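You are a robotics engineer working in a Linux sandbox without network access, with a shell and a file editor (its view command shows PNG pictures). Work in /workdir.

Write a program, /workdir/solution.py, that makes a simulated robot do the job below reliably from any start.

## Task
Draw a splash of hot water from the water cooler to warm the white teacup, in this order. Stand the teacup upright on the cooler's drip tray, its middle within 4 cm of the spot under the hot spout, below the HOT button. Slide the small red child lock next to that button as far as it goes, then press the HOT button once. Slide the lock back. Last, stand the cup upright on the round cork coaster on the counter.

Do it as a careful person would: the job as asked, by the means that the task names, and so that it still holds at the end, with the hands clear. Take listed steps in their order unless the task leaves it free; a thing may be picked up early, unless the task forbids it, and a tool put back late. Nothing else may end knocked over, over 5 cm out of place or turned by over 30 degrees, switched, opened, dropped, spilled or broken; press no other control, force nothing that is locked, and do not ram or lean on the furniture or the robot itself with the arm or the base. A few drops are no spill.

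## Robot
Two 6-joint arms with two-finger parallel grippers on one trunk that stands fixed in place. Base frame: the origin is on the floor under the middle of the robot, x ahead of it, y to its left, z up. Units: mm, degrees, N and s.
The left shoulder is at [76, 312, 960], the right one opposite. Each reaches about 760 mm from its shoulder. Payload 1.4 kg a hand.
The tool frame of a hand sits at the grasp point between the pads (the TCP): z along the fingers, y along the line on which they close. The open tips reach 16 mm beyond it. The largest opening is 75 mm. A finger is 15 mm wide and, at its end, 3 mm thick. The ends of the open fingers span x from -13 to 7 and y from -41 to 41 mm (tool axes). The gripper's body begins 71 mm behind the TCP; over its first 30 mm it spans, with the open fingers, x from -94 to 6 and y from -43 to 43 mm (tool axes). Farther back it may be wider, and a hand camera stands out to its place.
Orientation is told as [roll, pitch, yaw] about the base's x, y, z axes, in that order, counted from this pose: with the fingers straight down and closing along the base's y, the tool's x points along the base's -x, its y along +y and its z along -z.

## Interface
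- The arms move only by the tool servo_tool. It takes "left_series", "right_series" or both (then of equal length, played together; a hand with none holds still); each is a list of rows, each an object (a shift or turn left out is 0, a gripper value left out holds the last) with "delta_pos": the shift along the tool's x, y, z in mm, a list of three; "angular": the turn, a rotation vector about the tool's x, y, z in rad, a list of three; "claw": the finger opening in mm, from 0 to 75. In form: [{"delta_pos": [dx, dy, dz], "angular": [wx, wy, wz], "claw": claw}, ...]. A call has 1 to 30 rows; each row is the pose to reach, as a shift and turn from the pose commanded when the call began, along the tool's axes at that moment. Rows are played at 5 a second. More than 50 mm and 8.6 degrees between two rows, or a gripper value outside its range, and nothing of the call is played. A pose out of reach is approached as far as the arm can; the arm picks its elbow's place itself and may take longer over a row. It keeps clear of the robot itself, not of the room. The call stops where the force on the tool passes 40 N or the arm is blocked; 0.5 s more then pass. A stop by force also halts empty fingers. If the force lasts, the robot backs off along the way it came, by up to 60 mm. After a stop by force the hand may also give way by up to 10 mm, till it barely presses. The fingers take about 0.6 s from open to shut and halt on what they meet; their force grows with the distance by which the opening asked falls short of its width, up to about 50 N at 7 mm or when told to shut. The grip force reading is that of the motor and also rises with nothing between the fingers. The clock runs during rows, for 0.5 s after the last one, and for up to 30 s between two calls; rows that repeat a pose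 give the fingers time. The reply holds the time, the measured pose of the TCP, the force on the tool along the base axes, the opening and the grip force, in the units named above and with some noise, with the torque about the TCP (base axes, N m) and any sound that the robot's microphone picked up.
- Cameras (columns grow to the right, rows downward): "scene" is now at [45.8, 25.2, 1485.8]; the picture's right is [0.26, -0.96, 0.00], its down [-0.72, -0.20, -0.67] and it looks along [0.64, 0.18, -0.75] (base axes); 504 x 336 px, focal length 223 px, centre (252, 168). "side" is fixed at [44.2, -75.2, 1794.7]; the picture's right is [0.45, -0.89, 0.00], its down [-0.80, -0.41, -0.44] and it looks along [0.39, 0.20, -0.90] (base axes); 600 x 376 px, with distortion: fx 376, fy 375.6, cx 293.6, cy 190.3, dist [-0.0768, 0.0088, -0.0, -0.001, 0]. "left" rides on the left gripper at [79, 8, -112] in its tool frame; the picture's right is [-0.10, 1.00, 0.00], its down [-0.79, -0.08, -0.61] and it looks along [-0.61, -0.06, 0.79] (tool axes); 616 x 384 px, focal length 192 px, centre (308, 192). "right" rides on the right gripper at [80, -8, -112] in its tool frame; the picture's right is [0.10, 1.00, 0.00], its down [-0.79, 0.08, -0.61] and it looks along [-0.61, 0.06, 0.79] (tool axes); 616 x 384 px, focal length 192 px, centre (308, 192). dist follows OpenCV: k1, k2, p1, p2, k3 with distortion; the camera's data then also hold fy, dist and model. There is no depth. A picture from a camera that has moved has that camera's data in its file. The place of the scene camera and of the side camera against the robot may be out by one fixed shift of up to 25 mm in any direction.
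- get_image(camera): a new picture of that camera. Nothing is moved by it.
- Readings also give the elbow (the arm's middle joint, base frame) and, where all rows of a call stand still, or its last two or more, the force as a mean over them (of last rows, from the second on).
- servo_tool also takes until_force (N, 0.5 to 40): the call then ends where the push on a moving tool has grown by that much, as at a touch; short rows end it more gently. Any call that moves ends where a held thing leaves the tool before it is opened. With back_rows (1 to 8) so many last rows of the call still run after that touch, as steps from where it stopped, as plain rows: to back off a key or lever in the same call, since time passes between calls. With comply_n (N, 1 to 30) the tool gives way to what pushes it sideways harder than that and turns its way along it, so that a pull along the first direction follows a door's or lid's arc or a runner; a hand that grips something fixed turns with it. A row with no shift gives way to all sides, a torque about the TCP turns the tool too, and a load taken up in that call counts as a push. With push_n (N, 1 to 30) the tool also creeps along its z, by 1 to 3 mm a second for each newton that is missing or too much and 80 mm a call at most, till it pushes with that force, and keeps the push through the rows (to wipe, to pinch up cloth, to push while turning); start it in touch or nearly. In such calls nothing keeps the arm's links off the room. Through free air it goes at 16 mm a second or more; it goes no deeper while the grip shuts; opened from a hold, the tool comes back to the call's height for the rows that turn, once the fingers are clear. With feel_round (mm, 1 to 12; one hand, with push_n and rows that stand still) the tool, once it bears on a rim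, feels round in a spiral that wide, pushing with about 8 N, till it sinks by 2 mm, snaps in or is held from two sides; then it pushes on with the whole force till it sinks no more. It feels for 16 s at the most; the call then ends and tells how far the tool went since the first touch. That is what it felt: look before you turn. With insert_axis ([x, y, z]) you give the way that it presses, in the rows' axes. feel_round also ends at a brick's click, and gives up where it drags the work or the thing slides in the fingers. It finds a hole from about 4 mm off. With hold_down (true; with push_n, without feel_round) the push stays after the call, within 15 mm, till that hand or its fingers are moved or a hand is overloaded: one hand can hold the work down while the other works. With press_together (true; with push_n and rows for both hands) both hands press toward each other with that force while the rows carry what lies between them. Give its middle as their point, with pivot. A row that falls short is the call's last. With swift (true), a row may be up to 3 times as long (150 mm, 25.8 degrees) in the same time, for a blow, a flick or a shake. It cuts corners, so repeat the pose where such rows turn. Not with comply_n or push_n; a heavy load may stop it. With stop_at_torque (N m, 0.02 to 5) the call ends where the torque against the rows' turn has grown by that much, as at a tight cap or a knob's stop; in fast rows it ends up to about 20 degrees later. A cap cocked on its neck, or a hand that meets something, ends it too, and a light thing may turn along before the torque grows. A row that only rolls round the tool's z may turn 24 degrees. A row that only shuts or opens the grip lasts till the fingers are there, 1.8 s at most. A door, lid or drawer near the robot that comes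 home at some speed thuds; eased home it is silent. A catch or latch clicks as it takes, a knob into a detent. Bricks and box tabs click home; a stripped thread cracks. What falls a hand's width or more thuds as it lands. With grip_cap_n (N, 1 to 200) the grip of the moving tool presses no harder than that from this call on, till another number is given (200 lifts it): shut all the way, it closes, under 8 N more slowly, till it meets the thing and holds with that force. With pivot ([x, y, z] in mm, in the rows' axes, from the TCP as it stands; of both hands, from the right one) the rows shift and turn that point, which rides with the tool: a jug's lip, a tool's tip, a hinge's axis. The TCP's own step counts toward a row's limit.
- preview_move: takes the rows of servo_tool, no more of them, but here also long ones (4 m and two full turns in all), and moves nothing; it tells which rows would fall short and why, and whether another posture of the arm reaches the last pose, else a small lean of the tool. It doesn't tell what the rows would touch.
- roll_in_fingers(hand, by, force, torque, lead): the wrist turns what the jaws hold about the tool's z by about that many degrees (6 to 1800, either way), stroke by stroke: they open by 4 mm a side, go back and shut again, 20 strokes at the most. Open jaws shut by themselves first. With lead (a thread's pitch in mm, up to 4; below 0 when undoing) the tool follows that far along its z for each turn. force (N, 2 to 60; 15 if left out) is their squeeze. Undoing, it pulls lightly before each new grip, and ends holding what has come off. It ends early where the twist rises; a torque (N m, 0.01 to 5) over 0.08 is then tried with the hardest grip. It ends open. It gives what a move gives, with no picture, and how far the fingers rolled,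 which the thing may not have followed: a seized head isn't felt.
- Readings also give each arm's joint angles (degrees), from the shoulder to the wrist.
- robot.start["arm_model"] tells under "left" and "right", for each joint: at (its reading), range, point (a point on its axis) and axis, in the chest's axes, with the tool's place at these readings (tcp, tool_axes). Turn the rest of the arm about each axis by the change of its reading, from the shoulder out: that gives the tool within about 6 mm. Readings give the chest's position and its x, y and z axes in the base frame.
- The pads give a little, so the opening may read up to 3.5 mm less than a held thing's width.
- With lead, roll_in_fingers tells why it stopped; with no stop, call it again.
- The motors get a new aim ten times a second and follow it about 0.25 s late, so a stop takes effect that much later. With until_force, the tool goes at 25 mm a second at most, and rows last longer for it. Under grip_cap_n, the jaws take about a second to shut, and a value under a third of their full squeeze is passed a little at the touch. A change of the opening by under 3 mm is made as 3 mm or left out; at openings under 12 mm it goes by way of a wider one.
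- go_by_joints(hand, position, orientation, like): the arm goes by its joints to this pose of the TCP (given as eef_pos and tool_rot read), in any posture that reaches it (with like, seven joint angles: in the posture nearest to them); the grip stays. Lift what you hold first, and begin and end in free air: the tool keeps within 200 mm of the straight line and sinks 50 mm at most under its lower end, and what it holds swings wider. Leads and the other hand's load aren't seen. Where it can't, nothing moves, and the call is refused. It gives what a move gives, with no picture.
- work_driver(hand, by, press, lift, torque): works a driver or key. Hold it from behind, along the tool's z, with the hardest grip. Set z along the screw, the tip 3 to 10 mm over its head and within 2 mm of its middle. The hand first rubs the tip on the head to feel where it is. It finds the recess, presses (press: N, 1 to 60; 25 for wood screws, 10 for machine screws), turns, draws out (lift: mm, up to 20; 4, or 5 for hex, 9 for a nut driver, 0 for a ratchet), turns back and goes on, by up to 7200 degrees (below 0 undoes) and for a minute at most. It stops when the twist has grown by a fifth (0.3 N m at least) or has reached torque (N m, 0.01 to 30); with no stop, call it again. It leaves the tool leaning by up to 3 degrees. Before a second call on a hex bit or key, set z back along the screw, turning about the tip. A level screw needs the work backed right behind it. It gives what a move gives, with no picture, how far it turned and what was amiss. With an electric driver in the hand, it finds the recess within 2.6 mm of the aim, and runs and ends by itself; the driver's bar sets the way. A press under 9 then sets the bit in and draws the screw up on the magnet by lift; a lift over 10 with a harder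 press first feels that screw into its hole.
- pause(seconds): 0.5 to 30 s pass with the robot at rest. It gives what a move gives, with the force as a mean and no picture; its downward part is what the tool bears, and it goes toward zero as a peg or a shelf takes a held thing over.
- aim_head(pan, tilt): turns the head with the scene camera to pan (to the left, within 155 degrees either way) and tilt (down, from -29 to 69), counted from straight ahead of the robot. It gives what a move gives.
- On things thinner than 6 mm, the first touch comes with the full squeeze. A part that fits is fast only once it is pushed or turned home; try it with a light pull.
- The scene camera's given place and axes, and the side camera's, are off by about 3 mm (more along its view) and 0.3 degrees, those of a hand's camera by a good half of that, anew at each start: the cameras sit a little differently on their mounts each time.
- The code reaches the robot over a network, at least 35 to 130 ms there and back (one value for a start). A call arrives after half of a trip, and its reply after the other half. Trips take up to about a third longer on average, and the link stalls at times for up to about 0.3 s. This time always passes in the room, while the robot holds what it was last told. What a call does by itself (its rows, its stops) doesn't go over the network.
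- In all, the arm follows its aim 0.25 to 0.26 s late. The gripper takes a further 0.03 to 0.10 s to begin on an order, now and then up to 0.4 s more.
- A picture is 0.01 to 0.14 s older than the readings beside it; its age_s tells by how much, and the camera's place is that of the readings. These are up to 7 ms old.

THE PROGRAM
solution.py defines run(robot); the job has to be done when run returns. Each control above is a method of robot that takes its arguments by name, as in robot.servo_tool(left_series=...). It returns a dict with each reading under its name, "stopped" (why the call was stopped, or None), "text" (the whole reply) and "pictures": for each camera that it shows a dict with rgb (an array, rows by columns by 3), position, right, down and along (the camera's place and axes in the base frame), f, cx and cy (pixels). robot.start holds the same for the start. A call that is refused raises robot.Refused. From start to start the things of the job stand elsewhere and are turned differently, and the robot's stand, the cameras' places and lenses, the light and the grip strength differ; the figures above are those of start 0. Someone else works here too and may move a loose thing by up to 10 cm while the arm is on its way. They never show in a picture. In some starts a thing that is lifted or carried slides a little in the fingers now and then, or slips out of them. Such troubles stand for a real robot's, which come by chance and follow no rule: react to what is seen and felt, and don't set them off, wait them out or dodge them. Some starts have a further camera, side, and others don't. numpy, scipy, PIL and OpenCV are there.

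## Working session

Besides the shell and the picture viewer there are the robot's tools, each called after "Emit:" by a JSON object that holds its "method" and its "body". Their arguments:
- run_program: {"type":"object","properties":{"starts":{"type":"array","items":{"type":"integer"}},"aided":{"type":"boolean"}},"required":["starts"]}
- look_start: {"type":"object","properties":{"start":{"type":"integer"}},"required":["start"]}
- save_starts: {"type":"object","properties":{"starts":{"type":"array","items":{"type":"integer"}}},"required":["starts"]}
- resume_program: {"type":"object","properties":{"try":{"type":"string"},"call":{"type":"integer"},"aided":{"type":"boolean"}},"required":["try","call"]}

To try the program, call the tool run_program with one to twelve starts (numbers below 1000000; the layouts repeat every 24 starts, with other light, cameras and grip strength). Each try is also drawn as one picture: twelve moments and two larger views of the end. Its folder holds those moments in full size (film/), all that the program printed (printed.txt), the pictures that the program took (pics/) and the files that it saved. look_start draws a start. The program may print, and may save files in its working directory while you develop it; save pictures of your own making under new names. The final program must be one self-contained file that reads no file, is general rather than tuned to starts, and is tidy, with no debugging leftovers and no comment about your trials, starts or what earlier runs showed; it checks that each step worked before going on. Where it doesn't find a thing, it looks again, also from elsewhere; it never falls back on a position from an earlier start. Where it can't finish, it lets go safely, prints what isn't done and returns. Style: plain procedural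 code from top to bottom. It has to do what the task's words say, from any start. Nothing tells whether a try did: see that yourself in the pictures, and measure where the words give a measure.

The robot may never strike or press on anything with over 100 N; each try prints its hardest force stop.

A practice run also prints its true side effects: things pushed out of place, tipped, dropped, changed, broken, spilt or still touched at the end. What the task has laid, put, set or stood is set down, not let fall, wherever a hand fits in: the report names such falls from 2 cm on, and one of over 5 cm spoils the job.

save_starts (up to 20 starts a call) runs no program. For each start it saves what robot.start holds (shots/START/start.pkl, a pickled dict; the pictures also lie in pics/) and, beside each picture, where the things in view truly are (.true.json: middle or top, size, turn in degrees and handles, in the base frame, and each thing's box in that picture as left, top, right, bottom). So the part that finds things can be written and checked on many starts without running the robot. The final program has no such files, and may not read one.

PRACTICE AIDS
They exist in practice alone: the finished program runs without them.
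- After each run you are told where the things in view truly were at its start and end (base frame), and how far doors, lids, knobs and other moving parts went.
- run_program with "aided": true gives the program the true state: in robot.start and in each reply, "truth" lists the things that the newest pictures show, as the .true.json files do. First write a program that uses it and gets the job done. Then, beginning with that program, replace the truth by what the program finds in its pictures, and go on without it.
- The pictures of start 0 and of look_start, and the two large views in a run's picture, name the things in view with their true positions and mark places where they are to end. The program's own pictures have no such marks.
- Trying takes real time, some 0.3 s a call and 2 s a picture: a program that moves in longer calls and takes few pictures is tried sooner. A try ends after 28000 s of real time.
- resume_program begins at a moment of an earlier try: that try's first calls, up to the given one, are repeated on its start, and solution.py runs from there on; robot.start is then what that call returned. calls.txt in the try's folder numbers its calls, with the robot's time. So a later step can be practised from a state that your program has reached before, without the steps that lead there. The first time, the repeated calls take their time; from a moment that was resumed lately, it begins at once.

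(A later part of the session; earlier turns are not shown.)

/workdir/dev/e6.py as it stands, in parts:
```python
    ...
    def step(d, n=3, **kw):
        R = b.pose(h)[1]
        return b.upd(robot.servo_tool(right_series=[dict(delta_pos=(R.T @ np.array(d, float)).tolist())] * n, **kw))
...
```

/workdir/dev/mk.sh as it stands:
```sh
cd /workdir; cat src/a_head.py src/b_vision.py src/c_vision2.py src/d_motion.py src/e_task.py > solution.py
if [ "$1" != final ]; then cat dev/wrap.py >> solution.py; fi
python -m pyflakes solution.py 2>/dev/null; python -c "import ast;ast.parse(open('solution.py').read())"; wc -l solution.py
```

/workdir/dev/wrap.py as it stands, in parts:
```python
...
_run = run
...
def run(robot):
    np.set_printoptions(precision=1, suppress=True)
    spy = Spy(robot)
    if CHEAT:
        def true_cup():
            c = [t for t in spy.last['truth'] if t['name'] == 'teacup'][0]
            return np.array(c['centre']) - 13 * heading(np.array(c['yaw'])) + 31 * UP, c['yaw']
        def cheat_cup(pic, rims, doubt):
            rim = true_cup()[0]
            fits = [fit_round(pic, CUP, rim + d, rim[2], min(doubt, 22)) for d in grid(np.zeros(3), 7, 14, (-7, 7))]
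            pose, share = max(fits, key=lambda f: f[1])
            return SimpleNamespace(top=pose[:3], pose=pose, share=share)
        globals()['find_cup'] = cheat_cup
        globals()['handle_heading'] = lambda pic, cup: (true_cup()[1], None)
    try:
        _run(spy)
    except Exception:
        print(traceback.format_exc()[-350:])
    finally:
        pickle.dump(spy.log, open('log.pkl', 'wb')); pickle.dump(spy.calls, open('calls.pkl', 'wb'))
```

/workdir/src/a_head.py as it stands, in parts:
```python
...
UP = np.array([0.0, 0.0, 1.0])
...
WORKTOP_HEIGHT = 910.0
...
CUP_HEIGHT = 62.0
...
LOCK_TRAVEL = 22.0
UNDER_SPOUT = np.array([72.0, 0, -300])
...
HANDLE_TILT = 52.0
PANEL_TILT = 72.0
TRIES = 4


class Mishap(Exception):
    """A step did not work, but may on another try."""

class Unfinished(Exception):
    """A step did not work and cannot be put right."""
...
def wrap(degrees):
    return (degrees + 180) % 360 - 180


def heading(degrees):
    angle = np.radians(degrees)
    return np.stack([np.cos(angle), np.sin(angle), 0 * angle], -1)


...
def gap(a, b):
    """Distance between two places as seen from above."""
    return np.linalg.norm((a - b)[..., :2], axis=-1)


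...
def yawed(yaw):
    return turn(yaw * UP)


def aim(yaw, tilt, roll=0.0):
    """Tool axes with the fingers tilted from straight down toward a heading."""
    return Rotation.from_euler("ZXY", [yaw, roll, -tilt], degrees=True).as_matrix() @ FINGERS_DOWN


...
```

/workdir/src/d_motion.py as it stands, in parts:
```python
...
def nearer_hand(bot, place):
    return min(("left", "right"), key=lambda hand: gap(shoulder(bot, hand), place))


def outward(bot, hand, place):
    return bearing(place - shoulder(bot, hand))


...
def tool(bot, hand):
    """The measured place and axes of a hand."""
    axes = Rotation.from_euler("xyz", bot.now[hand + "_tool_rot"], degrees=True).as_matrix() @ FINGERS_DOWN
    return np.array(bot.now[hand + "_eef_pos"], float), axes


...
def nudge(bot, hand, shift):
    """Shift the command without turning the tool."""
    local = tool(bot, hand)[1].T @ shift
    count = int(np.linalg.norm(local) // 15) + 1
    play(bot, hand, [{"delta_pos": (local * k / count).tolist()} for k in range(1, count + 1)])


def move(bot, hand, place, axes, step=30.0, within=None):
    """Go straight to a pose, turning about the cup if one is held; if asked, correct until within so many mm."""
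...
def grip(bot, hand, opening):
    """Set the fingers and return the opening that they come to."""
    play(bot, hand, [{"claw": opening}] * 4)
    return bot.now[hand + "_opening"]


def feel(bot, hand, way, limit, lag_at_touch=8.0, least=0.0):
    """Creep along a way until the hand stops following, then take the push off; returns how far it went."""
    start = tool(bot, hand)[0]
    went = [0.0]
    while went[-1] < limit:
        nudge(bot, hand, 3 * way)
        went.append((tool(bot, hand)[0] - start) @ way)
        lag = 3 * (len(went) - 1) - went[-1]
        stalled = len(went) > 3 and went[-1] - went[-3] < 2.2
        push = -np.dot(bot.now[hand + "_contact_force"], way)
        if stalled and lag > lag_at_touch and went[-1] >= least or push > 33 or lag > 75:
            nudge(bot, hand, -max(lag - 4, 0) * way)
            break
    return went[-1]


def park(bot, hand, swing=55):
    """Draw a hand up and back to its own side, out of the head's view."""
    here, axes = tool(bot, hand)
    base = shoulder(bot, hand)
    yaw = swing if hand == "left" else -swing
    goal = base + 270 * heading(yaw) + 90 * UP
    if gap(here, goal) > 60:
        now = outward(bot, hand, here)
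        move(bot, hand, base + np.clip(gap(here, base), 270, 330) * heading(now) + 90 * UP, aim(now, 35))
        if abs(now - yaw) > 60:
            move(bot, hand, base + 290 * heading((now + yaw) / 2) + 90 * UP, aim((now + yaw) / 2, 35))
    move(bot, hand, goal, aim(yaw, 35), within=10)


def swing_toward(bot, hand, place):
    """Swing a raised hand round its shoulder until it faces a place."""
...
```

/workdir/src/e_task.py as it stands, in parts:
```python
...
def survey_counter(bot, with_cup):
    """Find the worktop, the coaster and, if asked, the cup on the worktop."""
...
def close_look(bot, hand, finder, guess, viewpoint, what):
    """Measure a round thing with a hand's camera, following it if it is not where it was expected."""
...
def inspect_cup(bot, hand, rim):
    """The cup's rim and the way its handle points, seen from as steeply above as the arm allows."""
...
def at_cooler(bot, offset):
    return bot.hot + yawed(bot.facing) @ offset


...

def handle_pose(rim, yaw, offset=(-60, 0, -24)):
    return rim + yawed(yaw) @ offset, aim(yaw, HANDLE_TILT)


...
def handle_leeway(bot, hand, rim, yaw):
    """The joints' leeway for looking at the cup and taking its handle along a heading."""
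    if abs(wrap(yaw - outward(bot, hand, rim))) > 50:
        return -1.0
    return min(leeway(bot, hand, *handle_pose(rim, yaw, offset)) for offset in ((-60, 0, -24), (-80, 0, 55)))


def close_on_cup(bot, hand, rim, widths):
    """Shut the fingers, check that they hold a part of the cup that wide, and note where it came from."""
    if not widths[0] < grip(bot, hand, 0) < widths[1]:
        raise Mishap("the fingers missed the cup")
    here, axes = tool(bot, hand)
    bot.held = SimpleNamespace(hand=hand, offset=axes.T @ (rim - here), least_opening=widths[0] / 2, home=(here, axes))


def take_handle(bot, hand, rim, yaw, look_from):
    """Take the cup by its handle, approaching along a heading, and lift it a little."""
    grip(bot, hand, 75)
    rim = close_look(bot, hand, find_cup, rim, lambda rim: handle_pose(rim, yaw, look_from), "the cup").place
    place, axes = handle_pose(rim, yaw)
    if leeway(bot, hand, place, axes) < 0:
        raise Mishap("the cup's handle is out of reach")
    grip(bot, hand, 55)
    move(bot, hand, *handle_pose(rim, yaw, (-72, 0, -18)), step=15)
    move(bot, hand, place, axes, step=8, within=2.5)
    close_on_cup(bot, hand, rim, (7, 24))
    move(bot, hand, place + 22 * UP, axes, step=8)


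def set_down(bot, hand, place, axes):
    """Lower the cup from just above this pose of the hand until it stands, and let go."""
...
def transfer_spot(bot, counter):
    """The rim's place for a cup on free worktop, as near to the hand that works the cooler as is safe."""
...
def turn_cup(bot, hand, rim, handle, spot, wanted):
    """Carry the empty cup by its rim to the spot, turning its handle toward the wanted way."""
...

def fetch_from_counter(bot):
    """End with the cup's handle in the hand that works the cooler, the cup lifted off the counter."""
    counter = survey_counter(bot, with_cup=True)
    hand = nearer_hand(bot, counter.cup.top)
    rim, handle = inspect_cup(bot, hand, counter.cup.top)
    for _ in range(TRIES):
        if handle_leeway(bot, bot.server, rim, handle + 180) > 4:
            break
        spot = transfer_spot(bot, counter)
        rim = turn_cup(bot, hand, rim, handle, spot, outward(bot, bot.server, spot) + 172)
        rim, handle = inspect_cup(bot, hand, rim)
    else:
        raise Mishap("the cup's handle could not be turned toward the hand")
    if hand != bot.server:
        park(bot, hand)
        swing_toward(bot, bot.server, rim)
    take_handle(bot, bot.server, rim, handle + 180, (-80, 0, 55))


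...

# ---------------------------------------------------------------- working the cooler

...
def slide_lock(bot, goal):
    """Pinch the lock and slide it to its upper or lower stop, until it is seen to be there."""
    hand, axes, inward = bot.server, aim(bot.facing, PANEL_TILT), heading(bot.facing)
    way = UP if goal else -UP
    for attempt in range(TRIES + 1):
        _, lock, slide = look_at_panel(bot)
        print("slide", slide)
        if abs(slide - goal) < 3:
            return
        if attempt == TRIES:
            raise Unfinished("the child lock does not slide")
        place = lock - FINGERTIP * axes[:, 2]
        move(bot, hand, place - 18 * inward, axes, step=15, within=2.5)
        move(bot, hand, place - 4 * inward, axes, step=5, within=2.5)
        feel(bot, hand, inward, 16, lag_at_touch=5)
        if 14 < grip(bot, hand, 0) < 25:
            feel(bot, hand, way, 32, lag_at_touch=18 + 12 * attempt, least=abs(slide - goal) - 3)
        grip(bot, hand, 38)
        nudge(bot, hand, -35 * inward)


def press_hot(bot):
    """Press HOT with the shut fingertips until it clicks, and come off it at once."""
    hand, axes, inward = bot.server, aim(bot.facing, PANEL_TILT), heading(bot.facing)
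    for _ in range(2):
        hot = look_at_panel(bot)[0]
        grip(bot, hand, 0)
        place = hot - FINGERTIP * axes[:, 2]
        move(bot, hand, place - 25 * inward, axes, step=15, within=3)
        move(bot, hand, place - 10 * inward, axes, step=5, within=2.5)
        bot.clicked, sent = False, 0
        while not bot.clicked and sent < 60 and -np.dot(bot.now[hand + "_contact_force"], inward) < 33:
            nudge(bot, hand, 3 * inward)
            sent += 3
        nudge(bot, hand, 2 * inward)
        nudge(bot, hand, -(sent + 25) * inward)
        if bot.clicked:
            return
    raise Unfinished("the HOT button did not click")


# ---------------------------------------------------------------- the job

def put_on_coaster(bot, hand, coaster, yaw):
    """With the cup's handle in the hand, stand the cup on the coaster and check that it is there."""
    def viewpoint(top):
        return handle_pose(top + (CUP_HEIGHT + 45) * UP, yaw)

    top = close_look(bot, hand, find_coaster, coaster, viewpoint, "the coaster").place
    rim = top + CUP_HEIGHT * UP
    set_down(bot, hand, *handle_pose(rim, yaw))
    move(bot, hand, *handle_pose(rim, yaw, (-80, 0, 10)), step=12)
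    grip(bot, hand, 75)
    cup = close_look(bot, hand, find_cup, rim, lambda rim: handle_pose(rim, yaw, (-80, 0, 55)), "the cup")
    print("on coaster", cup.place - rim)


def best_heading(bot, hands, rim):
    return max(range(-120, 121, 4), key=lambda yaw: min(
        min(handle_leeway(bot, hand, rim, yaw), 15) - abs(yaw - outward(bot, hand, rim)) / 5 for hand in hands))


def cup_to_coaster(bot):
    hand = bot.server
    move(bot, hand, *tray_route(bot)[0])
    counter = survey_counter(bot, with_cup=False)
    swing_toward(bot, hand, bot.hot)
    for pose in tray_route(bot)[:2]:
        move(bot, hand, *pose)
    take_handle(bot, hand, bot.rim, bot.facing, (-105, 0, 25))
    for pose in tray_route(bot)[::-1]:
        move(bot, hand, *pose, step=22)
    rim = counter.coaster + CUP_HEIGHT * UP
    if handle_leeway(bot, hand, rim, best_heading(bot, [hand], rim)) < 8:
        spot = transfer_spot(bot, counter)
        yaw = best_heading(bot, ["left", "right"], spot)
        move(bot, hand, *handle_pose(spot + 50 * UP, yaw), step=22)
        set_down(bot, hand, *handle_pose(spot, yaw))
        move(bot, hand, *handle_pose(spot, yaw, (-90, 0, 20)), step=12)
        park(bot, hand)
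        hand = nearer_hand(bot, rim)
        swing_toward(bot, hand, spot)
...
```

View /workdir/view/m.png

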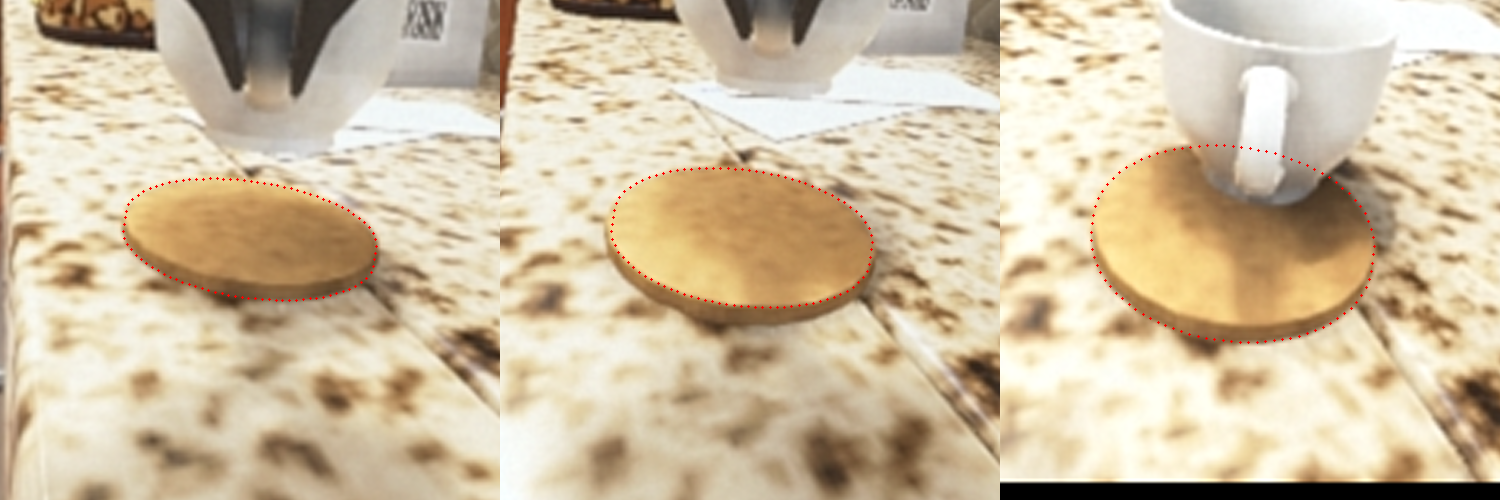

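```bash
cd /workdir; python - <<'E'
s=open('src/d_motion.py').read()
a=s.index('def feel(');b=s.index('def park(')
s=s[:a]+'''def force(bot, hand):
    return np.array(bot.now[hand + "_contact_force"], float)


def feel(bot, hand, way, limit, lag_at_touch=8.0, least=0.0, give=0.0):
    """Creep along a way until the hand stops following, then ease off; returns how far it went.

    With give (mm per N) the hand yields to what pushes it sideways.
    """
    start = tool(bot, hand)[0]
    went = [0.0]
    while went[-1] < limit:
        sideways = force(bot, hand) - (force(bot, hand) @ way) * way
        nudge(bot, hand, 3 * way + np.clip(give * sideways, -3, 3))
        went.append((tool(bot, hand)[0] - start) @ way)
        lag = 3 * (len(went) - 1) - went[-1]
        stalled = len(went) > 3 and went[-1] - went[-3] < 2.2 and lag > lag_at_touch and went[-1] >= least
        if stalled or np.linalg.norm(force(bot, hand)) > MOST_FORCE or lag > 90:
            nudge(bot, hand, -max(lag - lag_at_touch / 2, 0) * way)
            break
    return went[-1]


'''+s[b:]
open('src/d_motion.py','w').write(s)
s=open('src/a_head.py').read()
s=s.replace("PANEL_TILT = 72.0\n","PANEL_TILT = 72.0\nHANDLE_GRASP = (-56, 0, -24)\nLOOK_ON_COUNTER = (-78, 0, 55)\nLOOK_ON_TRAY = (-100, 0, 25)\nMOST_FORCE = 33.0\n")
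open('src/a_head.py','w').write(s)
s=open('src/e_task.py').read()
s=s.replace("offset=(-60, 0, -24)","offset=HANDLE_GRASP").replace("for offset in ((-60, 0, -24), (-80, 0, 55)))","for offset in (HANDLE_GRASP, LOOK_ON_COUNTER))")
s=s.replace('''    """Shut the fingers, check that they hold a part of the cup that wide, and note where it came from."""''','''    """Shut the fingers and check that they hold a part of the cup that wide."""''')
s=s.replace("least_opening=widths[0] / 2, home=(here, axes))","least_opening=widths[0] / 2, home=(here, axes))")
s=s.replace("    move(bot, hand, *handle_pose(rim, yaw, (-72, 0, -18)), step=15)\n","    move(bot, hand, *handle_pose(rim, yaw, (-70, 0, -20)), step=15, within=4)\n")
s=s.replace('''    rim = turn_cup(bot, hand, rim, handle, spot, outward(bot, bot.server, spot) + 172)''','XX')
a=s.index('def fetch_from_counter(');b=s.index('# ---------------------------------------------------------------- working the cooler')
s=s[:a]+'''def fetch_from_counter(bot, counter, taker):
    """End with the cup's handle in the taker's fingers, well above the counter."""
    hand = nearer_hand(bot, counter.cup.top)
    rim, handle = inspect_cup(bot, hand, counter.cup.top)
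    for turns in range(TRIES):
        if handle_leeway(bot, taker, rim, handle + 180) > 4:
            break
        if turns == TRIES - 1:
            raise Mishap("the cup's handle could not be turned toward the hand")
        spot = transfer_spot(bot, counter)
        rim = turn_cup(bot, hand, rim, handle, spot, outward(bot, taker, spot) + 175)
        rim, handle = inspect_cup(bot, hand, rim)
    if hand != taker:
        park(bot, hand)
        swing_toward(bot, taker, rim)
    take_handle(bot, taker, rim, handle + 180, LOOK_ON_COUNTER)
    here, axes = tool(bot, taker)
    move(bot, taker, here + 25 * UP, axes, step=12)


def leave_cup(bot, hand, rim, yaw):
    """Set down the cup that hangs by its handle, and draw the fingers off it."""
    set_down(bot, hand, *handle_pose(rim, yaw))
    move(bot, hand, *handle_pose(rim, yaw, (-88, 0, 0)), step=12)
    grip(bot, hand, 75)


def leave_at_transfer_spot(bot, hand, counter):
    """Stand the cup where either hand can take its handle."""
    spot = transfer_spot(bot, counter)
    yaw = best_heading(bot, {hand, nearer_hand(bot, counter.coaster)}, spot)
    move(bot, hand, *handle_pose(spot + 50 * UP, yaw), step=22)
    leave_cup(bot, hand, spot, yaw)
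    move(bot, hand, *handle_pose(spot, yaw, LOOK_ON_COUNTER), step=20)


def best_heading(bot, hands, rim):
    """The heading of a hold on the handle that suits these hands best."""
    return max(range(-120, 121, 4), key=lambda yaw: min(
        min(handle_leeway(bot, hand, rim, yaw), 15) - abs(yaw - outward(bot, hand, rim)) / 5 for hand in hands))


def pass_cooler(bot, down):
    """Lead the hand along the cooler's front, down to the drip tray or up from it."""
    route = [[-165, 10, 100], [-135, 0, -125], [-100, 0, -225]]
    for offset in route if down else route[::-1]:
        move(bot, bot.server, at_cooler(bot, offset), aim(bot.facing, HANDLE_TILT), step=22)


def wanted_on_tray(bot):
    return at_cooler(bot, UNDER_SPOUT + [-3, 0, CUP_HEIGHT])


def cup_to_tray(bot):
    hand, rim = bot.server, wanted_on_tray(bot)
    if bot.cup_on_tray:
        swing_toward(bot, hand, bot.hot)
        pass_cooler(bot, down=True)
        take_handle(bot, hand, rim, bot.facing, LOOK_ON_TRAY)
    else:
        fetch_from_counter(bot, survey_counter(bot, with_cup=True), hand)
        pass_cooler(bot, down=True)
        bot.cup_on_tray = True
    leave_cup(bot, hand, rim, bot.facing)
    cup = close_look(bot, hand, find_cup, rim, lambda rim: handle_pose(rim, bot.facing, LOOK_ON_TRAY), "the cup")
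    print("on tray", cup.place - rim)
    if gap(cup.place, rim) > 20:
        raise Mishap("the cup does not stand under the hot spout")
    pass_cooler(bot, down=False)


'''+s[b:]
s=s.replace('''        feel(bot, hand, inward, 16, lag_at_touch=5)
''','''        feel(bot, hand, inward, 16, lag_at_touch=5)
        nudge(bot, hand, -7 * inward)
''').replace("least=abs(slide - goal) - 3)","least=abs(slide - goal) - 3, give=0.4)")
s=s.replace('''sent < 60 and -np.dot(bot.now[hand + "_contact_force"], inward) < 33:''','''sent < 60 and np.linalg.norm(force(bot, hand)) < MOST_FORCE:''')
a=s.index('# ---------------------------------------------------------------- the job')
s=s[:a]+'''# ---------------------------------------------------------------- the job

def cup_to_coaster(bot):
    counter = survey_counter(bot, with_cup=not bot.cup_on_tray)
    hand, rim = bot.server, counter.coaster + CUP_HEIGHT * UP
    if bot.cup_on_tray:
        swing_toward(bot, hand, bot.hot)
        pass_cooler(bot, down=True)
        take_handle(bot, hand, wanted_on_tray(bot), bot.facing, LOOK_ON_TRAY)
        pass_cooler(bot, down=False)
        bot.cup_on_tray = False
        if handle_leeway(bot, hand, rim, best_heading(bot, [hand], rim)) < 12:
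            leave_at_transfer_spot(bot, hand, counter)
            counter = survey_counter(bot, with_cup=True)
    if not bot.held:
        hand = nearer_hand(bot, counter.coaster)
        fetch_from_counter(bot, counter, hand)
    yaw = best_heading(bot, [hand], rim)
    coaster = close_look(bot, hand, find_coaster, counter.coaster,
                         lambda top: handle_pose(top + (CUP_HEIGHT + 55) * UP, yaw), "the coaster").place
    rim = coaster + CUP_HEIGHT * UP
    leave_cup(bot, hand, rim, yaw)
    cup = close_look(bot, hand, find_cup, rim, lambda rim: handle_pose(rim, yaw, LOOK_ON_COUNTER), "the cup")
    print("on coaster", cup.place - rim)
    if gap(cup.place, rim) > 20:
        raise Mishap("the cup does not stand in the middle of the coaster")
    park(bot, hand)


def withdraw(bot):
    """Put down the cup if it is held, and bring both hands back clear of everything."""
    if bot.held:
        hand = bot.held.hand
        here, axes = tool(bot, hand)
        if bot.cup_on_tray:
            set_down(bot, hand, *handle_pose(wanted_on_tray(bot), bot.facing))
        else:
            move(bot, hand, np.r_[here[:2], bot.held.home[0][2] + 45], axes)
            set_down(bot, hand, *bot.held.home)
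    for hand in ("left", "right"):
        grip(bot, hand, 45)
        here, axes = tool(bot, hand)
        if hand == bot.server and (yawed(-bot.facing) @ (here - bot.hot))[1] < 200 and here[2] < bot.hot[2] + 70:
            depth = (here - bot.hot) @ heading(bot.facing)
            move(bot, hand, here - max(depth + 110, 0) * heading(bot.facing) + 10 * UP, axes, step=15)
            move(bot, hand, at_cooler(bot, [-140, 0, max(here[2] - bot.hot[2], -125)]), aim(bot.facing, HANDLE_TILT))
        elif here[2] < WORKTOP_HEIGHT + 115:
            move(bot, hand, np.r_[here[:2], WORKTOP_HEIGHT + 120], axes, step=15)
        park(bot, hand)


def keep_trying(bot, step, *details):
    for _ in range(TRIES):
        try:
            return step(bot, *details)
        except Mishap as mishap:
            print(f"Trouble: {mishap}.")
            withdraw(bot)
    raise Unfinished("the same step failed again and again")


def run(robot):
    bot = SimpleNamespace(robot=robot, now=dict(robot.start), server=None, held=None, cup_on_tray=False, clicked=False)
    keep_trying(bot, measure_cooler)
    keep_trying(bot, cup_to_tray)
    keep_trying(bot, slide_lock, LOCK_TRAVEL)
    keep_trying(bot, press_hot)
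    keep_trying(bot, slide_lock, 0)
    keep_trying(bot, cup_to_coaster)
'''
open('src/e_task.py','w').write(s)
s=open('dev/wrap.py').read()
s=s.replace('''    try:
        _run(spy)''','''    _close = close_on_cup
    def close_and_show(bot, hand, rim, widths):
        _close(bot, hand, rim, widths); spy.get_image(camera=hand)
    globals()['close_on_cup'] = close_and_show
    try:
        _run(spy)''')
open('dev/wrap.py','w').write(s)
E
sed -i '/print("slide", slide)/d; /print("on tray"/d; /print("on coaster"/d' src/e_task.py; sh dev/mk.sh
```

```text
932 solution.py
```

Emit:
{"method": "run_program", "body": {"starts": [48,49,50,51,52,53,54,55], "aided": true}}

```text
start 48: the program ran to its end; ended at 305 s after 269 calls; force stops 0; side effects: none; picture: runs/014_start48/film.png
truly, at the start (base frame, mm): teacup middle [387.0, 227.0, 941.0], turned -80.0 degrees; tray under the hot spout top [585.0, -230.0, 600.0], turned -90.0 degrees; water cooler child lock middle [512.0, -165.0, 900.0], slid to -0.0 (shut 0.0, open 22.0); water cooler hot button middle [516.0, -230.0, 900.0], slid to -0.0 (shut 0.0, open 3.0); cork coaster middle [527.0, 378.0, 913.0], turned 36.0 degrees; water bill envelope middle [465.0, 550.0, 911.0], turned 20.0 degrees; power bill envelope middle [495.0, 570.0, 914.0], turned -10.0 degrees; dishwasher start button middle [316.0, 681.0, 815.0], slid to -0.0 (shut 0.0, open 3.0); dishwasher cancel button middle [316.0, 751.0, 815.0], slid to -0.0 (shut 0.0, open 3.0); end cabinet drawer middle [518.0, 379.0, 776.0], slid to 0.0 (shut 0.0, open 420.0); empty five-gallon jug middle [690.0, -300.0, 1242.0], turned 0.0 degrees
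truly, at the end (base frame, mm): teacup middle [539.0, 377.0, 947.0], turned -171.0 degrees; tray under the hot spout top [585.0, -230.0, 600.0], turned -90.0 degrees; water cooler child lock middle [512.0, -165.0, 900.0], slid to -0.0 (shut 0.0, open 22.0); water cooler hot button middle [516.0, -230.0, 900.0], slid to -0.0 (shut 0.0, open 3.0); cork coaster middle [527.0, 378.0, 913.0], turned 36.0 degrees; water bill envelope middle [465.0, 550.0, 911.0], turned 20.0 degrees; dishwasher start button middle [316.0, 681.0, 815.0], slid to -0.0 (shut 0.0, open 3.0); power bill envelope middle [495.0, 570.0, 914.0], turned -10.0 degrees; dishwasher cancel button middle [316.0, 751.0, 815.0], slid to -0.0 (shut 0.0, open 3.0); water cooler cold button middle [516.0, -350.0, 900.0], slid to -0.0 (shut 0.0, open 3.0); end cabinet drawer middle [518.0, 379.0, 776.0], slid to 0.0 (shut 0.0, open 420.0)
truly, parts that move: water cooler child lock slides from 0 (shut) to 22 (open) mm: -0 at the start, -0 to 22 on the way, -0 at the end; water cooler hot button slides from 0 (shut) to 3 (open) mm: -0 at the start, -0 to 3 on the way, -0 at the end; dishwasher start button slides from 0 (shut) to 3 (open) mm: -0 at the start, -0 to -0 on the way, -0 at the end; dishwasher cancel button slides from 0 (shut) to 3 (open) mm: -0 at the start, -0 to -0 on the way, -0 at the end; end cabinet drawer slides from 0 (shut) to 420 (open) mm: 0 at the start, 0 to 0 on the way, 0 at the end; water cooler cold button slides from 0 (shut) to 3 (open) mm: -0 at the start, -0 to -0 on the way, -0 at the end; water cooler door turns from 0 (shut) to 100 (open) degrees: 0 at the start, 0 to 0 on the way, 0 at the end

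start 49: the program ran to its end; ended at 313 s after 257 calls; force stops 0; side effects: none; picture: runs/014_start49/film.png
truly, at the start (base frame, mm): teacup middle [379.0, 300.0, 941.0], turned 178.0 degrees; tray under the hot spout top [585.0, -180.0, 600.0], turned -90.0 degrees; water cooler child lock middle [512.0, -115.0, 900.0], slid to -0.0 (shut 0.0, open 22.0); water cooler hot button middle [516.0, -180.0, 900.0], slid to -0.0 (shut 0.0, open 3.0); cork coaster middle [469.0, 456.0, 913.0], turned 37.0 degrees; water cooler cold button middle [516.0, -300.0, 900.0], slid to -0.0 (shut 0.0, open 3.0); dishwasher start button middle [316.0, 731.0, 815.0], slid to -0.0 (shut 0.0, open 3.0); water bill envelope middle [510.0, 666.0, 911.0], turned 20.0 degrees; end cabinet drawer middle [518.0, 429.0, 776.0], slid to 0.0 (shut 0.0, open 420.0); power bill envelope middle [540.0, 686.0, 914.0], turned -10.0 degrees; dishwasher cancel button middle [316.0, 801.0, 815.0], slid to -0.0 (shut 0.0, open 3.0); empty five-gallon jug middle [690.0, -250.0, 1242.0], turned 0.0 degrees
truly, at the end (base frame, mm): teacup middle [483.0, 464.0, 947.0], turned -162.0 degrees; tray under the hot spout top [585.0, -180.0, 600.0], turned -90.0 degrees; water cooler child lock middle [512.0, -115.0, 900.0], slid to -0.0 (shut 0.0, open 22.0); water cooler hot button middle [516.0, -180.0, 900.0], slid to -0.0 (shut 0.0, open 3.0); cork coaster middle [469.0, 456.0, 913.0], turned 37.0 degrees; dishwasher start button middle [316.0, 731.0, 815.0], slid to -0.0 (shut 0.0, open 3.0); water bill envelope middle [510.0, 666.0, 911.0], turned 20.0 degrees; power bill envelope middle [540.0, 686.0, 914.0], turned -10.0 degrees; water cooler cold button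 middle [516.0, -300.0, 900.0], slid to -0.0 (shut 0.0, open 3.0); end cabinet drawer middle [518.0, 429.0, 776.0], slid to 0.0 (shut 0.0, open 420.0)
truly, parts that move: water cooler child lock slides from 0 (shut) to 22 (open) mm: -0 at the start, -0 to 22 on the way, -0 at the end; water cooler hot button slides from 0 (shut) to 3 (open) mm: -0 at the start, -0 to 3 on the way, -0 at the end; water cooler cold button slides from 0 (shut) to 3 (open) mm: -0 at the start, -0 to -0 on the way, -0 at the end; dishwasher start button slides from 0 (shut) to 3 (open) mm: -0 at the start, -0 to -0 on the way, -0 at the end; end cabinet drawer slides from 0 (shut) to 420 (open) mm: 0 at the start, 0 to 0 on the way, 0 at the end; dishwasher cancel button slides from 0 (shut) to 3 (open) mm: -0 at the start, -0 to -0 on the way, -0 at the end; water cooler door turns from 0 (shut) to 100 (open) degrees: 0 at the start, 0 to 0 on the way, 0 at the end

start 50: the program ran to its end; ended at 328 s after 287 calls; force stops 0; side effects: none; picture: runs/014_start50/film.png
truly, at the start (base frame, mm): teacup middle [490.0, 311.0, 941.0], turned 170.0 degrees; tray under the hot spout top [585.0, -180.0, 600.0], turned -90.0 degrees; water cooler child lock middle [512.0, -115.0, 900.0], slid to -0.0 (shut 0.0, open 22.0); water cooler hot button middle [516.0, -180.0, 900.0], slid to -0.0 (shut 0.0, open 3.0); cork coaster middle [366.0, 494.0, 913.0], turned 137.0 degrees; water cooler cold button middle [516.0, -300.0, 900.0], slid to -0.0 (shut 0.0, open 3.0); water bill envelope middle [510.0, 655.0, 911.0], turned 20.0 degrees; dishwasher start button middle [316.0, 731.0, 815.0], slid to -0.0 (shut 0.0, open 3.0); end cabinet drawer middle [518.0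, 429.0, 776.0], slid to 0.0 (shut 0.0, open 420.0); power bill envelope middle [540.0, 675.0, 914.0], turned -10.0 degrees; dishwasher cancel button middle [316.0, 801.0, 815.0], slid to -0.0 (shut 0.0, open 3.0); empty five-gallon jug middle [690.0, -250.0, 1242.0], turned 0.0 degrees
truly, at the end (base frame, mm): teacup middle [377.0, 499.0, 947.0], turned -150.0 degrees; tray under the hot spout top [585.0, -180.0, 600.0], turned -90.0 degrees; water cooler child lock middle [512.0, -115.0, 900.0], slid to -0.0 (shut 0.0, open 22.0); water cooler hot button middle [516.0, -180.0, 900.0], slid to -0.0 (shut 0.0, open 3.0); cork coaster middle [366.0, 494.0, 913.0], turned 138.0 degrees; dishwasher start button middle [316.0, 731.0, 815.0], slid to -0.0 (shut 0.0, open 3.0); water bill envelope middle [510.0, 655.0, 911.0], turned 20.0 degrees; dishwasher cancel button middle [316.0, 801.0, 815.0], slid to -0.0 (shut 0.0, open 3.0); power bill envelope middle [540.0, 675.0, 914.0], turned -10.0 degrees; water cooler cold button middle [516.0, -300.0, 900.0], slid to -0.0 (shut 0.0, open 3.0); end cabinet drawer middle [518.0, 429.0, 776.0], slid to 0.0 (shut 0.0, open 420.0)
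truly, parts that move: water cooler child lock slides from 0 (shut) to 22 (open) mm: -0 at the start, -0 to 22 on the way, -0 at the end; water cooler hot button slides from 0 (shut) to 3 (open) mm: -0 at the start, -0 to 3 on the way, -0 at the end; water cooler cold button slides from 0 (shut) to 3 (open) mm: -0 at the start, -0 to -0 on the way, -0 at the end; dishwasher start button slides from 0 (shut) to 3 (open) mm: -0 at the start, -0 to -0 on the way, -0 at the end; end cabinet drawer slides from 0 (shut) to 420 (open) mm: 0 at the start, 0 to 0 on the way, 0 at the end; dishwasher cancel button slides from 0 (shut) to 3 (open) mm: -0 at the start, -0 to -0 on the way, -0 at the end; water cooler door turns from 0 (shut) to 100 (open) degrees: 0 at the start, 0 to 0 on the way, 0 at the end
Trouble: the left hand did not see the cup.

start 51: the program ran to its end; ended at 322 s after 282 calls; force stops 0; side effects: none; picture: runs/014_start51/film.png
truly, at the start (base frame, mm): teacup middle [564.0, 272.0, 941.0], turned 6.0 degrees; tray under the hot spout top [585.0, -180.0, 600.0], turned -90.0 degrees; water cooler child lock middle [512.0, -115.0, 900.0], slid to -0.0 (shut 0.0, open 22.0); water cooler hot button middle [516.0, -180.0, 900.0], slid to -0.0 (shut 0.0, open 3.0); cork coaster middle [455.0, 441.0, 913.0], turned 176.0 degrees; water cooler cold button middle [516.0, -300.0, 900.0], slid to -0.0 (shut 0.0, open 3.0); dishwasher start button middle [316.0, 731.0, 815.0], slid to -0.0 (shut 0.0, open 3.0); water bill envelope middle [547.0, 600.0, 911.0], turned 20.0 degrees; end cabinet drawer middle [518.0, 429.0, 776.0], slid to 0.0 (shut 0.0, open 420.0); power bill envelope middle [577.0, 620.0, 914.0], turned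 -10.0 degrees; dishwasher cancel button middle [316.0, 801.0, 815.0], slid to -0.0 (shut 0.0, open 3.0); empty five-gallon jug middle [690.0, -250.0, 1242.0], turned 0.0 degrees
truly, at the end (base frame, mm): teacup middle [472.0, 445.0, 947.0], turned -162.0 degrees; tray under the hot spout top [585.0, -180.0, 600.0], turned -90.0 degrees; water cooler child lock middle [512.0, -115.0, 900.0], slid to -0.0 (shut 0.0, open 22.0); water cooler hot button middle [516.0, -180.0, 900.0], slid to -0.0 (shut 0.0, open 3.0); cork coaster middle [455.0, 441.0, 913.0], turned 176.0 degrees; dishwasher start button middle [316.0, 731.0, 815.0], slid to -0.0 (shut 0.0, open 3.0); water bill envelope middle [547.0, 600.0, 911.0], turned 20.0 degrees; dishwasher cancel button middle [316.0, 801.0, 815.0], slid to -0.0 (shut 0.0, open 3.0); power bill envelope middle [577.0, 620.0, 914.0], turned -10.0 degrees; water cooler cold button middle [516.0, -300.0, 900.0], slid to -0.0 (shut 0.0, open 3.0); end cabinet drawer middle [518.0, 429.0, 776.0], slid to 0.0 (shut 0.0, open 420.0)
truly, parts that move: water cooler child lock slides from 0 (shut) to 22 (open) mm: -0 at the start, -0 to 22 on the way, -0 at the end; water cooler hot button slides from 0 (shut) to 3 (open) mm: -0 at the start, -0 to 3 on the way, -0 at the end; water cooler cold button slides from 0 (shut) to 3 (open) mm: -0 at the start, -0 to -0 on the way, -0 at the end; dishwasher start button slides from 0 (shut) to 3 (open) mm: -0 at the start, -0 to -0 on the way, -0 at the end; end cabinet drawer slides from 0 (shut) to 420 (open) mm: 0 at the start, 0 to 0 on the way, 0 at the end; dishwasher cancel button slides from 0 (shut) to 3 (open) mm: -0 at the start, -0 to -0 on the way, -0 at the end; water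 cooler door turns from 0 (shut) to 100 (open) degrees: 0 at the start, 0 to 0 on the way, 0 at the end

start 52: the program ran to its end; ended at 305 s after 266 calls; force stops 0; side effects: none; picture: runs/014_start52/film.png
truly, at the start (base frame, mm): teacup middle [361.0, 267.0, 941.0], turned 94.0 degrees; tray under the hot spout top [585.0, -230.0, 600.0], turned -90.0 degrees; water cooler child lock middle [512.0, -165.0, 900.0], slid to -0.0 (shut 0.0, open 22.0); water cooler hot button middle [516.0, -230.0, 900.0], slid to -0.0 (shut 0.0, open 3.0); cork coaster middle [576.0, 243.0, 913.0], turned -52.0 degrees; dishwasher start button middle [316.0, 681.0, 815.0], slid to -0.0 (shut 0.0, open 3.0); water bill envelope middle [568.0, 550.0, 911.0], turned 20.0 degrees; dishwasher cancel button middle [316.0, 751.0, 815.0], slid to -0.0 (shut 0.0, open 3.0); end cabinet drawer middle [518.0, 379.0, 776.0], slid to 0.0 (shut 0.0, open 420.0); power bill envelope middle [598.0, 570.0, 914.0], turned -10.0 degrees; empty five-gallon jug middle [690.0, -300.0, 1242.0], turned 0.0 degrees
truly, at the end (base frame, mm): teacup middle [591.0, 237.0, 947.0], turned 177.0 degrees; tray under the hot spout top [585.0, -230.0, 600.0], turned -90.0 degrees; water cooler child lock middle [512.0, -165.0, 900.0], slid to -0.0 (shut 0.0, open 22.0); water cooler hot button middle [516.0, -230.0, 900.0], slid to -0.0 (shut 0.0, open 3.0); cork coaster middle [576.0, 243.0, 913.0], turned -52.0 degrees; dishwasher start button middle [316.0, 681.0, 815.0], slid to -0.0 (shut 0.0, open 3.0); dishwasher cancel button middle [316.0, 751.0, 815.0], slid to -0.0 (shut 0.0, open 3.0); water cooler cold button middle [516.0, -350.0, 900.0], slid to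 -0.0 (shut 0.0, open 3.0); water bill envelope middle [568.0, 550.0, 911.0], turned 20.0 degrees; power bill envelope middle [598.0, 570.0, 914.0], turned -10.0 degrees; end cabinet drawer middle [518.0, 379.0, 776.0], slid to 0.0 (shut 0.0, open 420.0)
truly, parts that move: water cooler child lock slides from 0 (shut) to 22 (open) mm: -0 at the start, -0 to 22 on the way, -0 at the end; water cooler hot button slides from 0 (shut) to 3 (open) mm: -0 at the start, -0 to 3 on the way, -0 at the end; dishwasher start button slides from 0 (shut) to 3 (open) mm: -0 at the start, -0 to -0 on the way, -0 at the end; dishwasher cancel button slides from 0 (shut) to 3 (open) mm: -0 at the start, -0 to -0 on the way, -0 at the end; end cabinet drawer slides from 0 (shut) to 420 (open) mm: 0 at the start, 0 to 0 on the way, 0 at the end; water cooler cold button slides from 0 (shut) to 3 (open) mm: -0 at the start, -0 to -0 on the way, -0 at the end; water cooler door turns from 0 (shut) to 100 (open) degrees: 0 at the start, 0 to 0 on the way, 0 at the end

start 53: the program ran to its end; ended at 301 s after 269 calls; force stops 0; side effects: none; picture: runs/014_start53/film.png
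truly, at the start (base frame, mm): teacup middle [478.0, 262.0, 941.0], turned -150.0 degrees; tray under the hot spout top [585.0, -180.0, 600.0], turned -90.0 degrees; water cooler child lock middle [512.0, -115.0, 900.0], slid to -0.0 (shut 0.0, open 22.0); water cooler hot button middle [516.0, -180.0, 900.0], slid to -0.0 (shut 0.0, open 3.0); cork coaster middle [490.0, 432.0, 913.0], turned 60.0 degrees; water cooler cold button middle [516.0, -300.0, 900.0], slid to -0.0 (shut 0.0, open 3.0); water bill envelope middle [441.0, 600.0, 911.0], turned 20.0 degrees; power bill envelope middle [471.0, 620.0, 914.0], turned -10.0 degrees; dishwasher start button middle [316.0, 731.0, 815.0], slid to -0.0 (shut 0.0, open 3.0); end cabinet drawer middle [518.0, 429.0, 776.0], slid to 0.0 (shut 0.0, open 420.0); dishwasher cancel button middle [316.0, 801.0, 815.0], slid to -0.0 (shut 0.0, open 3.0); empty five-gallon jug middle [690.0, -250.0, 1242.0], turned 0.0 degrees
truly, at the end (base frame, mm): teacup middle [498.0, 434.0, 947.0], turned -162.0 degrees; tray under the hot spout top [585.0, -180.0, 600.0], turned -90.0 degrees; water cooler child lock middle [512.0, -115.0, 900.0], slid to -0.0 (shut 0.0, open 22.0); water cooler hot button middle [516.0, -180.0, 900.0], slid to -0.0 (shut 0.0, open 3.0); cork coaster middle [490.0, 432.0, 913.0], turned 60.0 degrees; water bill envelope middle [441.0, 600.0, 911.0], turned 20.0 degrees; power bill envelope middle [471.0, 620.0, 914.0], turned -10.0 degrees; dishwasher start button middle [316.0, 731.0, 815.0], slid to -0.0 (shut 0.0, open 3.0); dishwasher cancel button middle [316.0, 801.0, 815.0], slid to -0.0 (shut 0.0, open 3.0); water cooler cold button middle [516.0, -300.0, 900.0], slid to -0.0 (shut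 0.0, open 3.0); end cabinet drawer middle [518.0, 429.0, 776.0], slid to 0.0 (shut 0.0, open 420.0)
truly, parts that move: water cooler child lock slides from 0 (shut) to 22 (open) mm: -0 at the start, -0 to 22 on the way, -0 at the end; water cooler hot button slides from 0 (shut) to 3 (open) mm: -0 at the start, -0 to 3 on the way, -0 at the end; water cooler cold button slides from 0 (shut) to 3 (open) mm: -0 at the start, -0 to -0 on the way, -0 at the end; dishwasher start button slides from 0 (shut) to 3 (open) mm: -0 at the start, -0 to -0 on the way, -0 at the end; end cabinet drawer slides from 0 (shut) to 420 (open) mm: 0 at the start, 0 to 0 on the way, 0 at the end; dishwasher cancel button slides from 0 (shut) to 3 (open) mm: -0 at the start, -0 to -0 on the way, -0 at the end; water cooler door turns from 0 (shut) to 100 (open) degrees: 0 at the start, 0 to 0 on the way, 0 at the end

start 54: the program ran to its end; ended at 337 s after 282 calls; force stops 0; side effects: none; picture: runs/014_start54/film.png
truly, at the start (base frame, mm): teacup middle [429.0, 207.0, 941.0], turned -81.0 degrees; tray under the hot spout top [585.0, -230.0, 600.0], turned -90.0 degrees; water cooler child lock middle [512.0, -165.0, 900.0], slid to -0.0 (shut 0.0, open 22.0); water cooler hot button middle [516.0, -230.0, 900.0], slid to -0.0 (shut 0.0, open 3.0); cork coaster middle [420.0, 417.0, 913.0], turned 134.0 degrees; dishwasher start button middle [316.0, 681.0, 815.0], slid to -0.0 (shut 0.0, open 3.0); water bill envelope middle [510.0, 583.0, 911.0], turned 20.0 degrees; power bill envelope middle [540.0, 603.0, 914.0], turned -10.0 degrees; dishwasher cancel button middle [316.0, 751.0, 815.0], slid to -0.0 (shut 0.0, open 3.0); end cabinet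 drawer middle [518.0, 379.0, 776.0], slid to 0.0 (shut 0.0, open 420.0); empty five-gallon jug middle [690.0, -300.0, 1242.0], turned 0.0 degrees
truly, at the end (base frame, mm): teacup middle [444.0, 428.0, 947.0], turned -165.0 degrees; tray under the hot spout top [585.0, -230.0, 600.0], turned -90.0 degrees; water cooler child lock middle [512.0, -165.0, 900.0], slid to -0.0 (shut 0.0, open 22.0); water cooler hot button middle [516.0, -230.0, 900.0], slid to -0.0 (shut 0.0, open 3.0); cork coaster middle [420.0, 417.0, 913.0], turned 134.0 degrees; water bill envelope middle [510.0, 583.0, 911.0], turned 20.0 degrees; power bill envelope middle [540.0, 603.0, 914.0], turned -10.0 degrees; end cabinet drawer middle [518.0, 379.0, 776.0], slid to 0.0 (shut 0.0, open 420.0); canister lid middle [810.0, 360.0, 1082.0], turned 0.0 degrees; water cooler cold button middle [516.0, -350.0, 900.0], slid to -0.0 (shut 0.0, open 3.0); steel canister middle [810.0, 360.0, 985.0], turned -90.0 degrees; tin pail middle [810.0, 360.0, 1192.0], turned -30.0 degrees; box of water filters middle [670.0, 778.0, 1030.0], turned 8.0 degrees
truly, parts that move: water cooler child lock slides from 0 (shut) to 22 (open) mm: -0 at the start, -0 to 22 on the way, -0 at the end; water cooler hot button slides from 0 (shut) to 3 (open) mm: -0 at the start, -0 to 3 on the way, -0 at the end; dishwasher start button slides from 0 (shut) to 3 (open) mm: -0 at the start, -0 to -0 on the way, -0 at the end; dishwasher cancel button slides from 0 (shut) to 3 (open) mm: -0 at the start, -0 to -0 on the way, -0 at the end; end cabinet drawer slides from 0 (shut) to 420 (open) mm: 0 at the start, 0 to 0 on the way, 0 at the end; water cooler cold button slides from 0 (shut) to 3 (open) mm: -0 at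 the start, -0 to -0 on the way, -0 at the end; water cooler door turns from 0 (shut) to 100 (open) degrees: 0 at the start, 0 to 0 on the way, 0 at the end
Trouble: the cup does not stand in the middle of the coaster.
 spot) + 175)
  File "solution.py", line 679, in turn_cup
    tilt, side, take, put = plan_turn(bot, hand, rim, handle, spot, wanted)
                            ~~~~~~~~~^^^^^^^^^^^^^^^^^^^^^^^^^^^^^^^^^^^^^^
  File "solution.py", line 673, in plan_turn
    raise Unfinished("the cup is out of reach")
<run_path>.Unfinished: the cup is out of reach

start 55: the program ran to its end; ended at 334 s after 274 calls; force stops 0; side effects: none; picture: runs/014_start55/film.png
truly, at the start (base frame, mm): teacup middle [389.0, 271.0, 941.0], turned 85.0 degrees; tray under the hot spout top [585.0, -180.0, 600.0], turned -90.0 degrees; water cooler child lock middle [512.0, -115.0, 900.0], slid to -0.0 (shut 0.0, open 22.0); water cooler hot button middle [516.0, -180.0, 900.0], slid to -0.0 (shut 0.0, open 3.0); cork coaster middle [406.0, 453.0, 913.0], turned 96.0 degrees; water cooler cold button middle [516.0, -300.0, 900.0], slid to -0.0 (shut 0.0, open 3.0); dishwasher start button middle [316.0, 731.0, 815.0], slid to -0.0 (shut 0.0, open 3.0); water bill envelope middle [570.0, 600.0, 911.0], turned 20.0 degrees; end cabinet drawer middle [518.0, 429.0, 776.0], slid to 0.0 (shut 0.0, open 420.0); dishwasher cancel button middle [316.0, 801.0, 815.0], slid to -0.0 (shut 0.0, open 3.0); power bill envelope middle [600.0, 620.0, 914.0], turned -10.0 degrees; empty five-gallon jug middle [690.0, -250.0, 1242.0], turned 0.0 degrees
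truly, at the end (base frame, mm): teacup middle [416.0, 449.0, 947.0], turned -156.0 degrees; tray under the hot spout top [585.0, -180.0, 600.0], turned -90.0 degrees; water cooler child lock middle [512.0, -115.0, 900.0], slid to -0.0 (shut 0.0, open 22.0); water cooler hot button middle [516.0, -180.0, 900.0], slid to -0.0 (shut 0.0, open 3.0); cork coaster middle [406.0, 453.0, 913.0], turned 96.0 degrees; dishwasher start button middle [316.0, 731.0, 815.0], slid to -0.0 (shut 0.0, open 3.0); dishwasher cancel button middle [316.0, 801.0, 815.0], slid to -0.0 (shut 0.0, open 3.0); water bill envelope middle [570.0, 600.0, 911.0], turned 20.0 degrees; water cooler cold button middle [516.0, -300.0, 900.0], slid to -0.0 (shut 0.0, open 3.0); end cabinet drawer middle [518.0, 429.0, 776.0], slid to 0.0 (shut 0.0, open 420.0); power bill envelope middle [600.0, 620.0, 914.0], turned -10.0 degrees
truly, parts that move: water cooler child lock slides from 0 (shut) to 22 (open) mm: -0 at the start, -0 to 22 on the way, -0 at the end; water cooler hot button slides from 0 (shut) to 3 (open) mm: -0 at the start, -0 to 3 on the way, -0 at the end; water cooler cold button slides from 0 (shut) to 3 (open) mm: -0 at the start, -0 to -0 on the way, -0 at the end; dishwasher start button slides from 0 (shut) to 3 (open) mm: -0 at the start, -0 to -0 on the way, -0 at the end; end cabinet drawer slides from 0 (shut) to 420 (open) mm: 0 at the start, 0 to 0 on the way, 0 at the end; dishwasher cancel button slides from 0 (shut) to 3 (open) mm: -0 at the start, -0 to -0 on the way, -0 at the end; water cooler door turns from 0 (shut) to 100 (open) degrees: 0 at the start, 0 to 0 on the way, 0 at the end
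```

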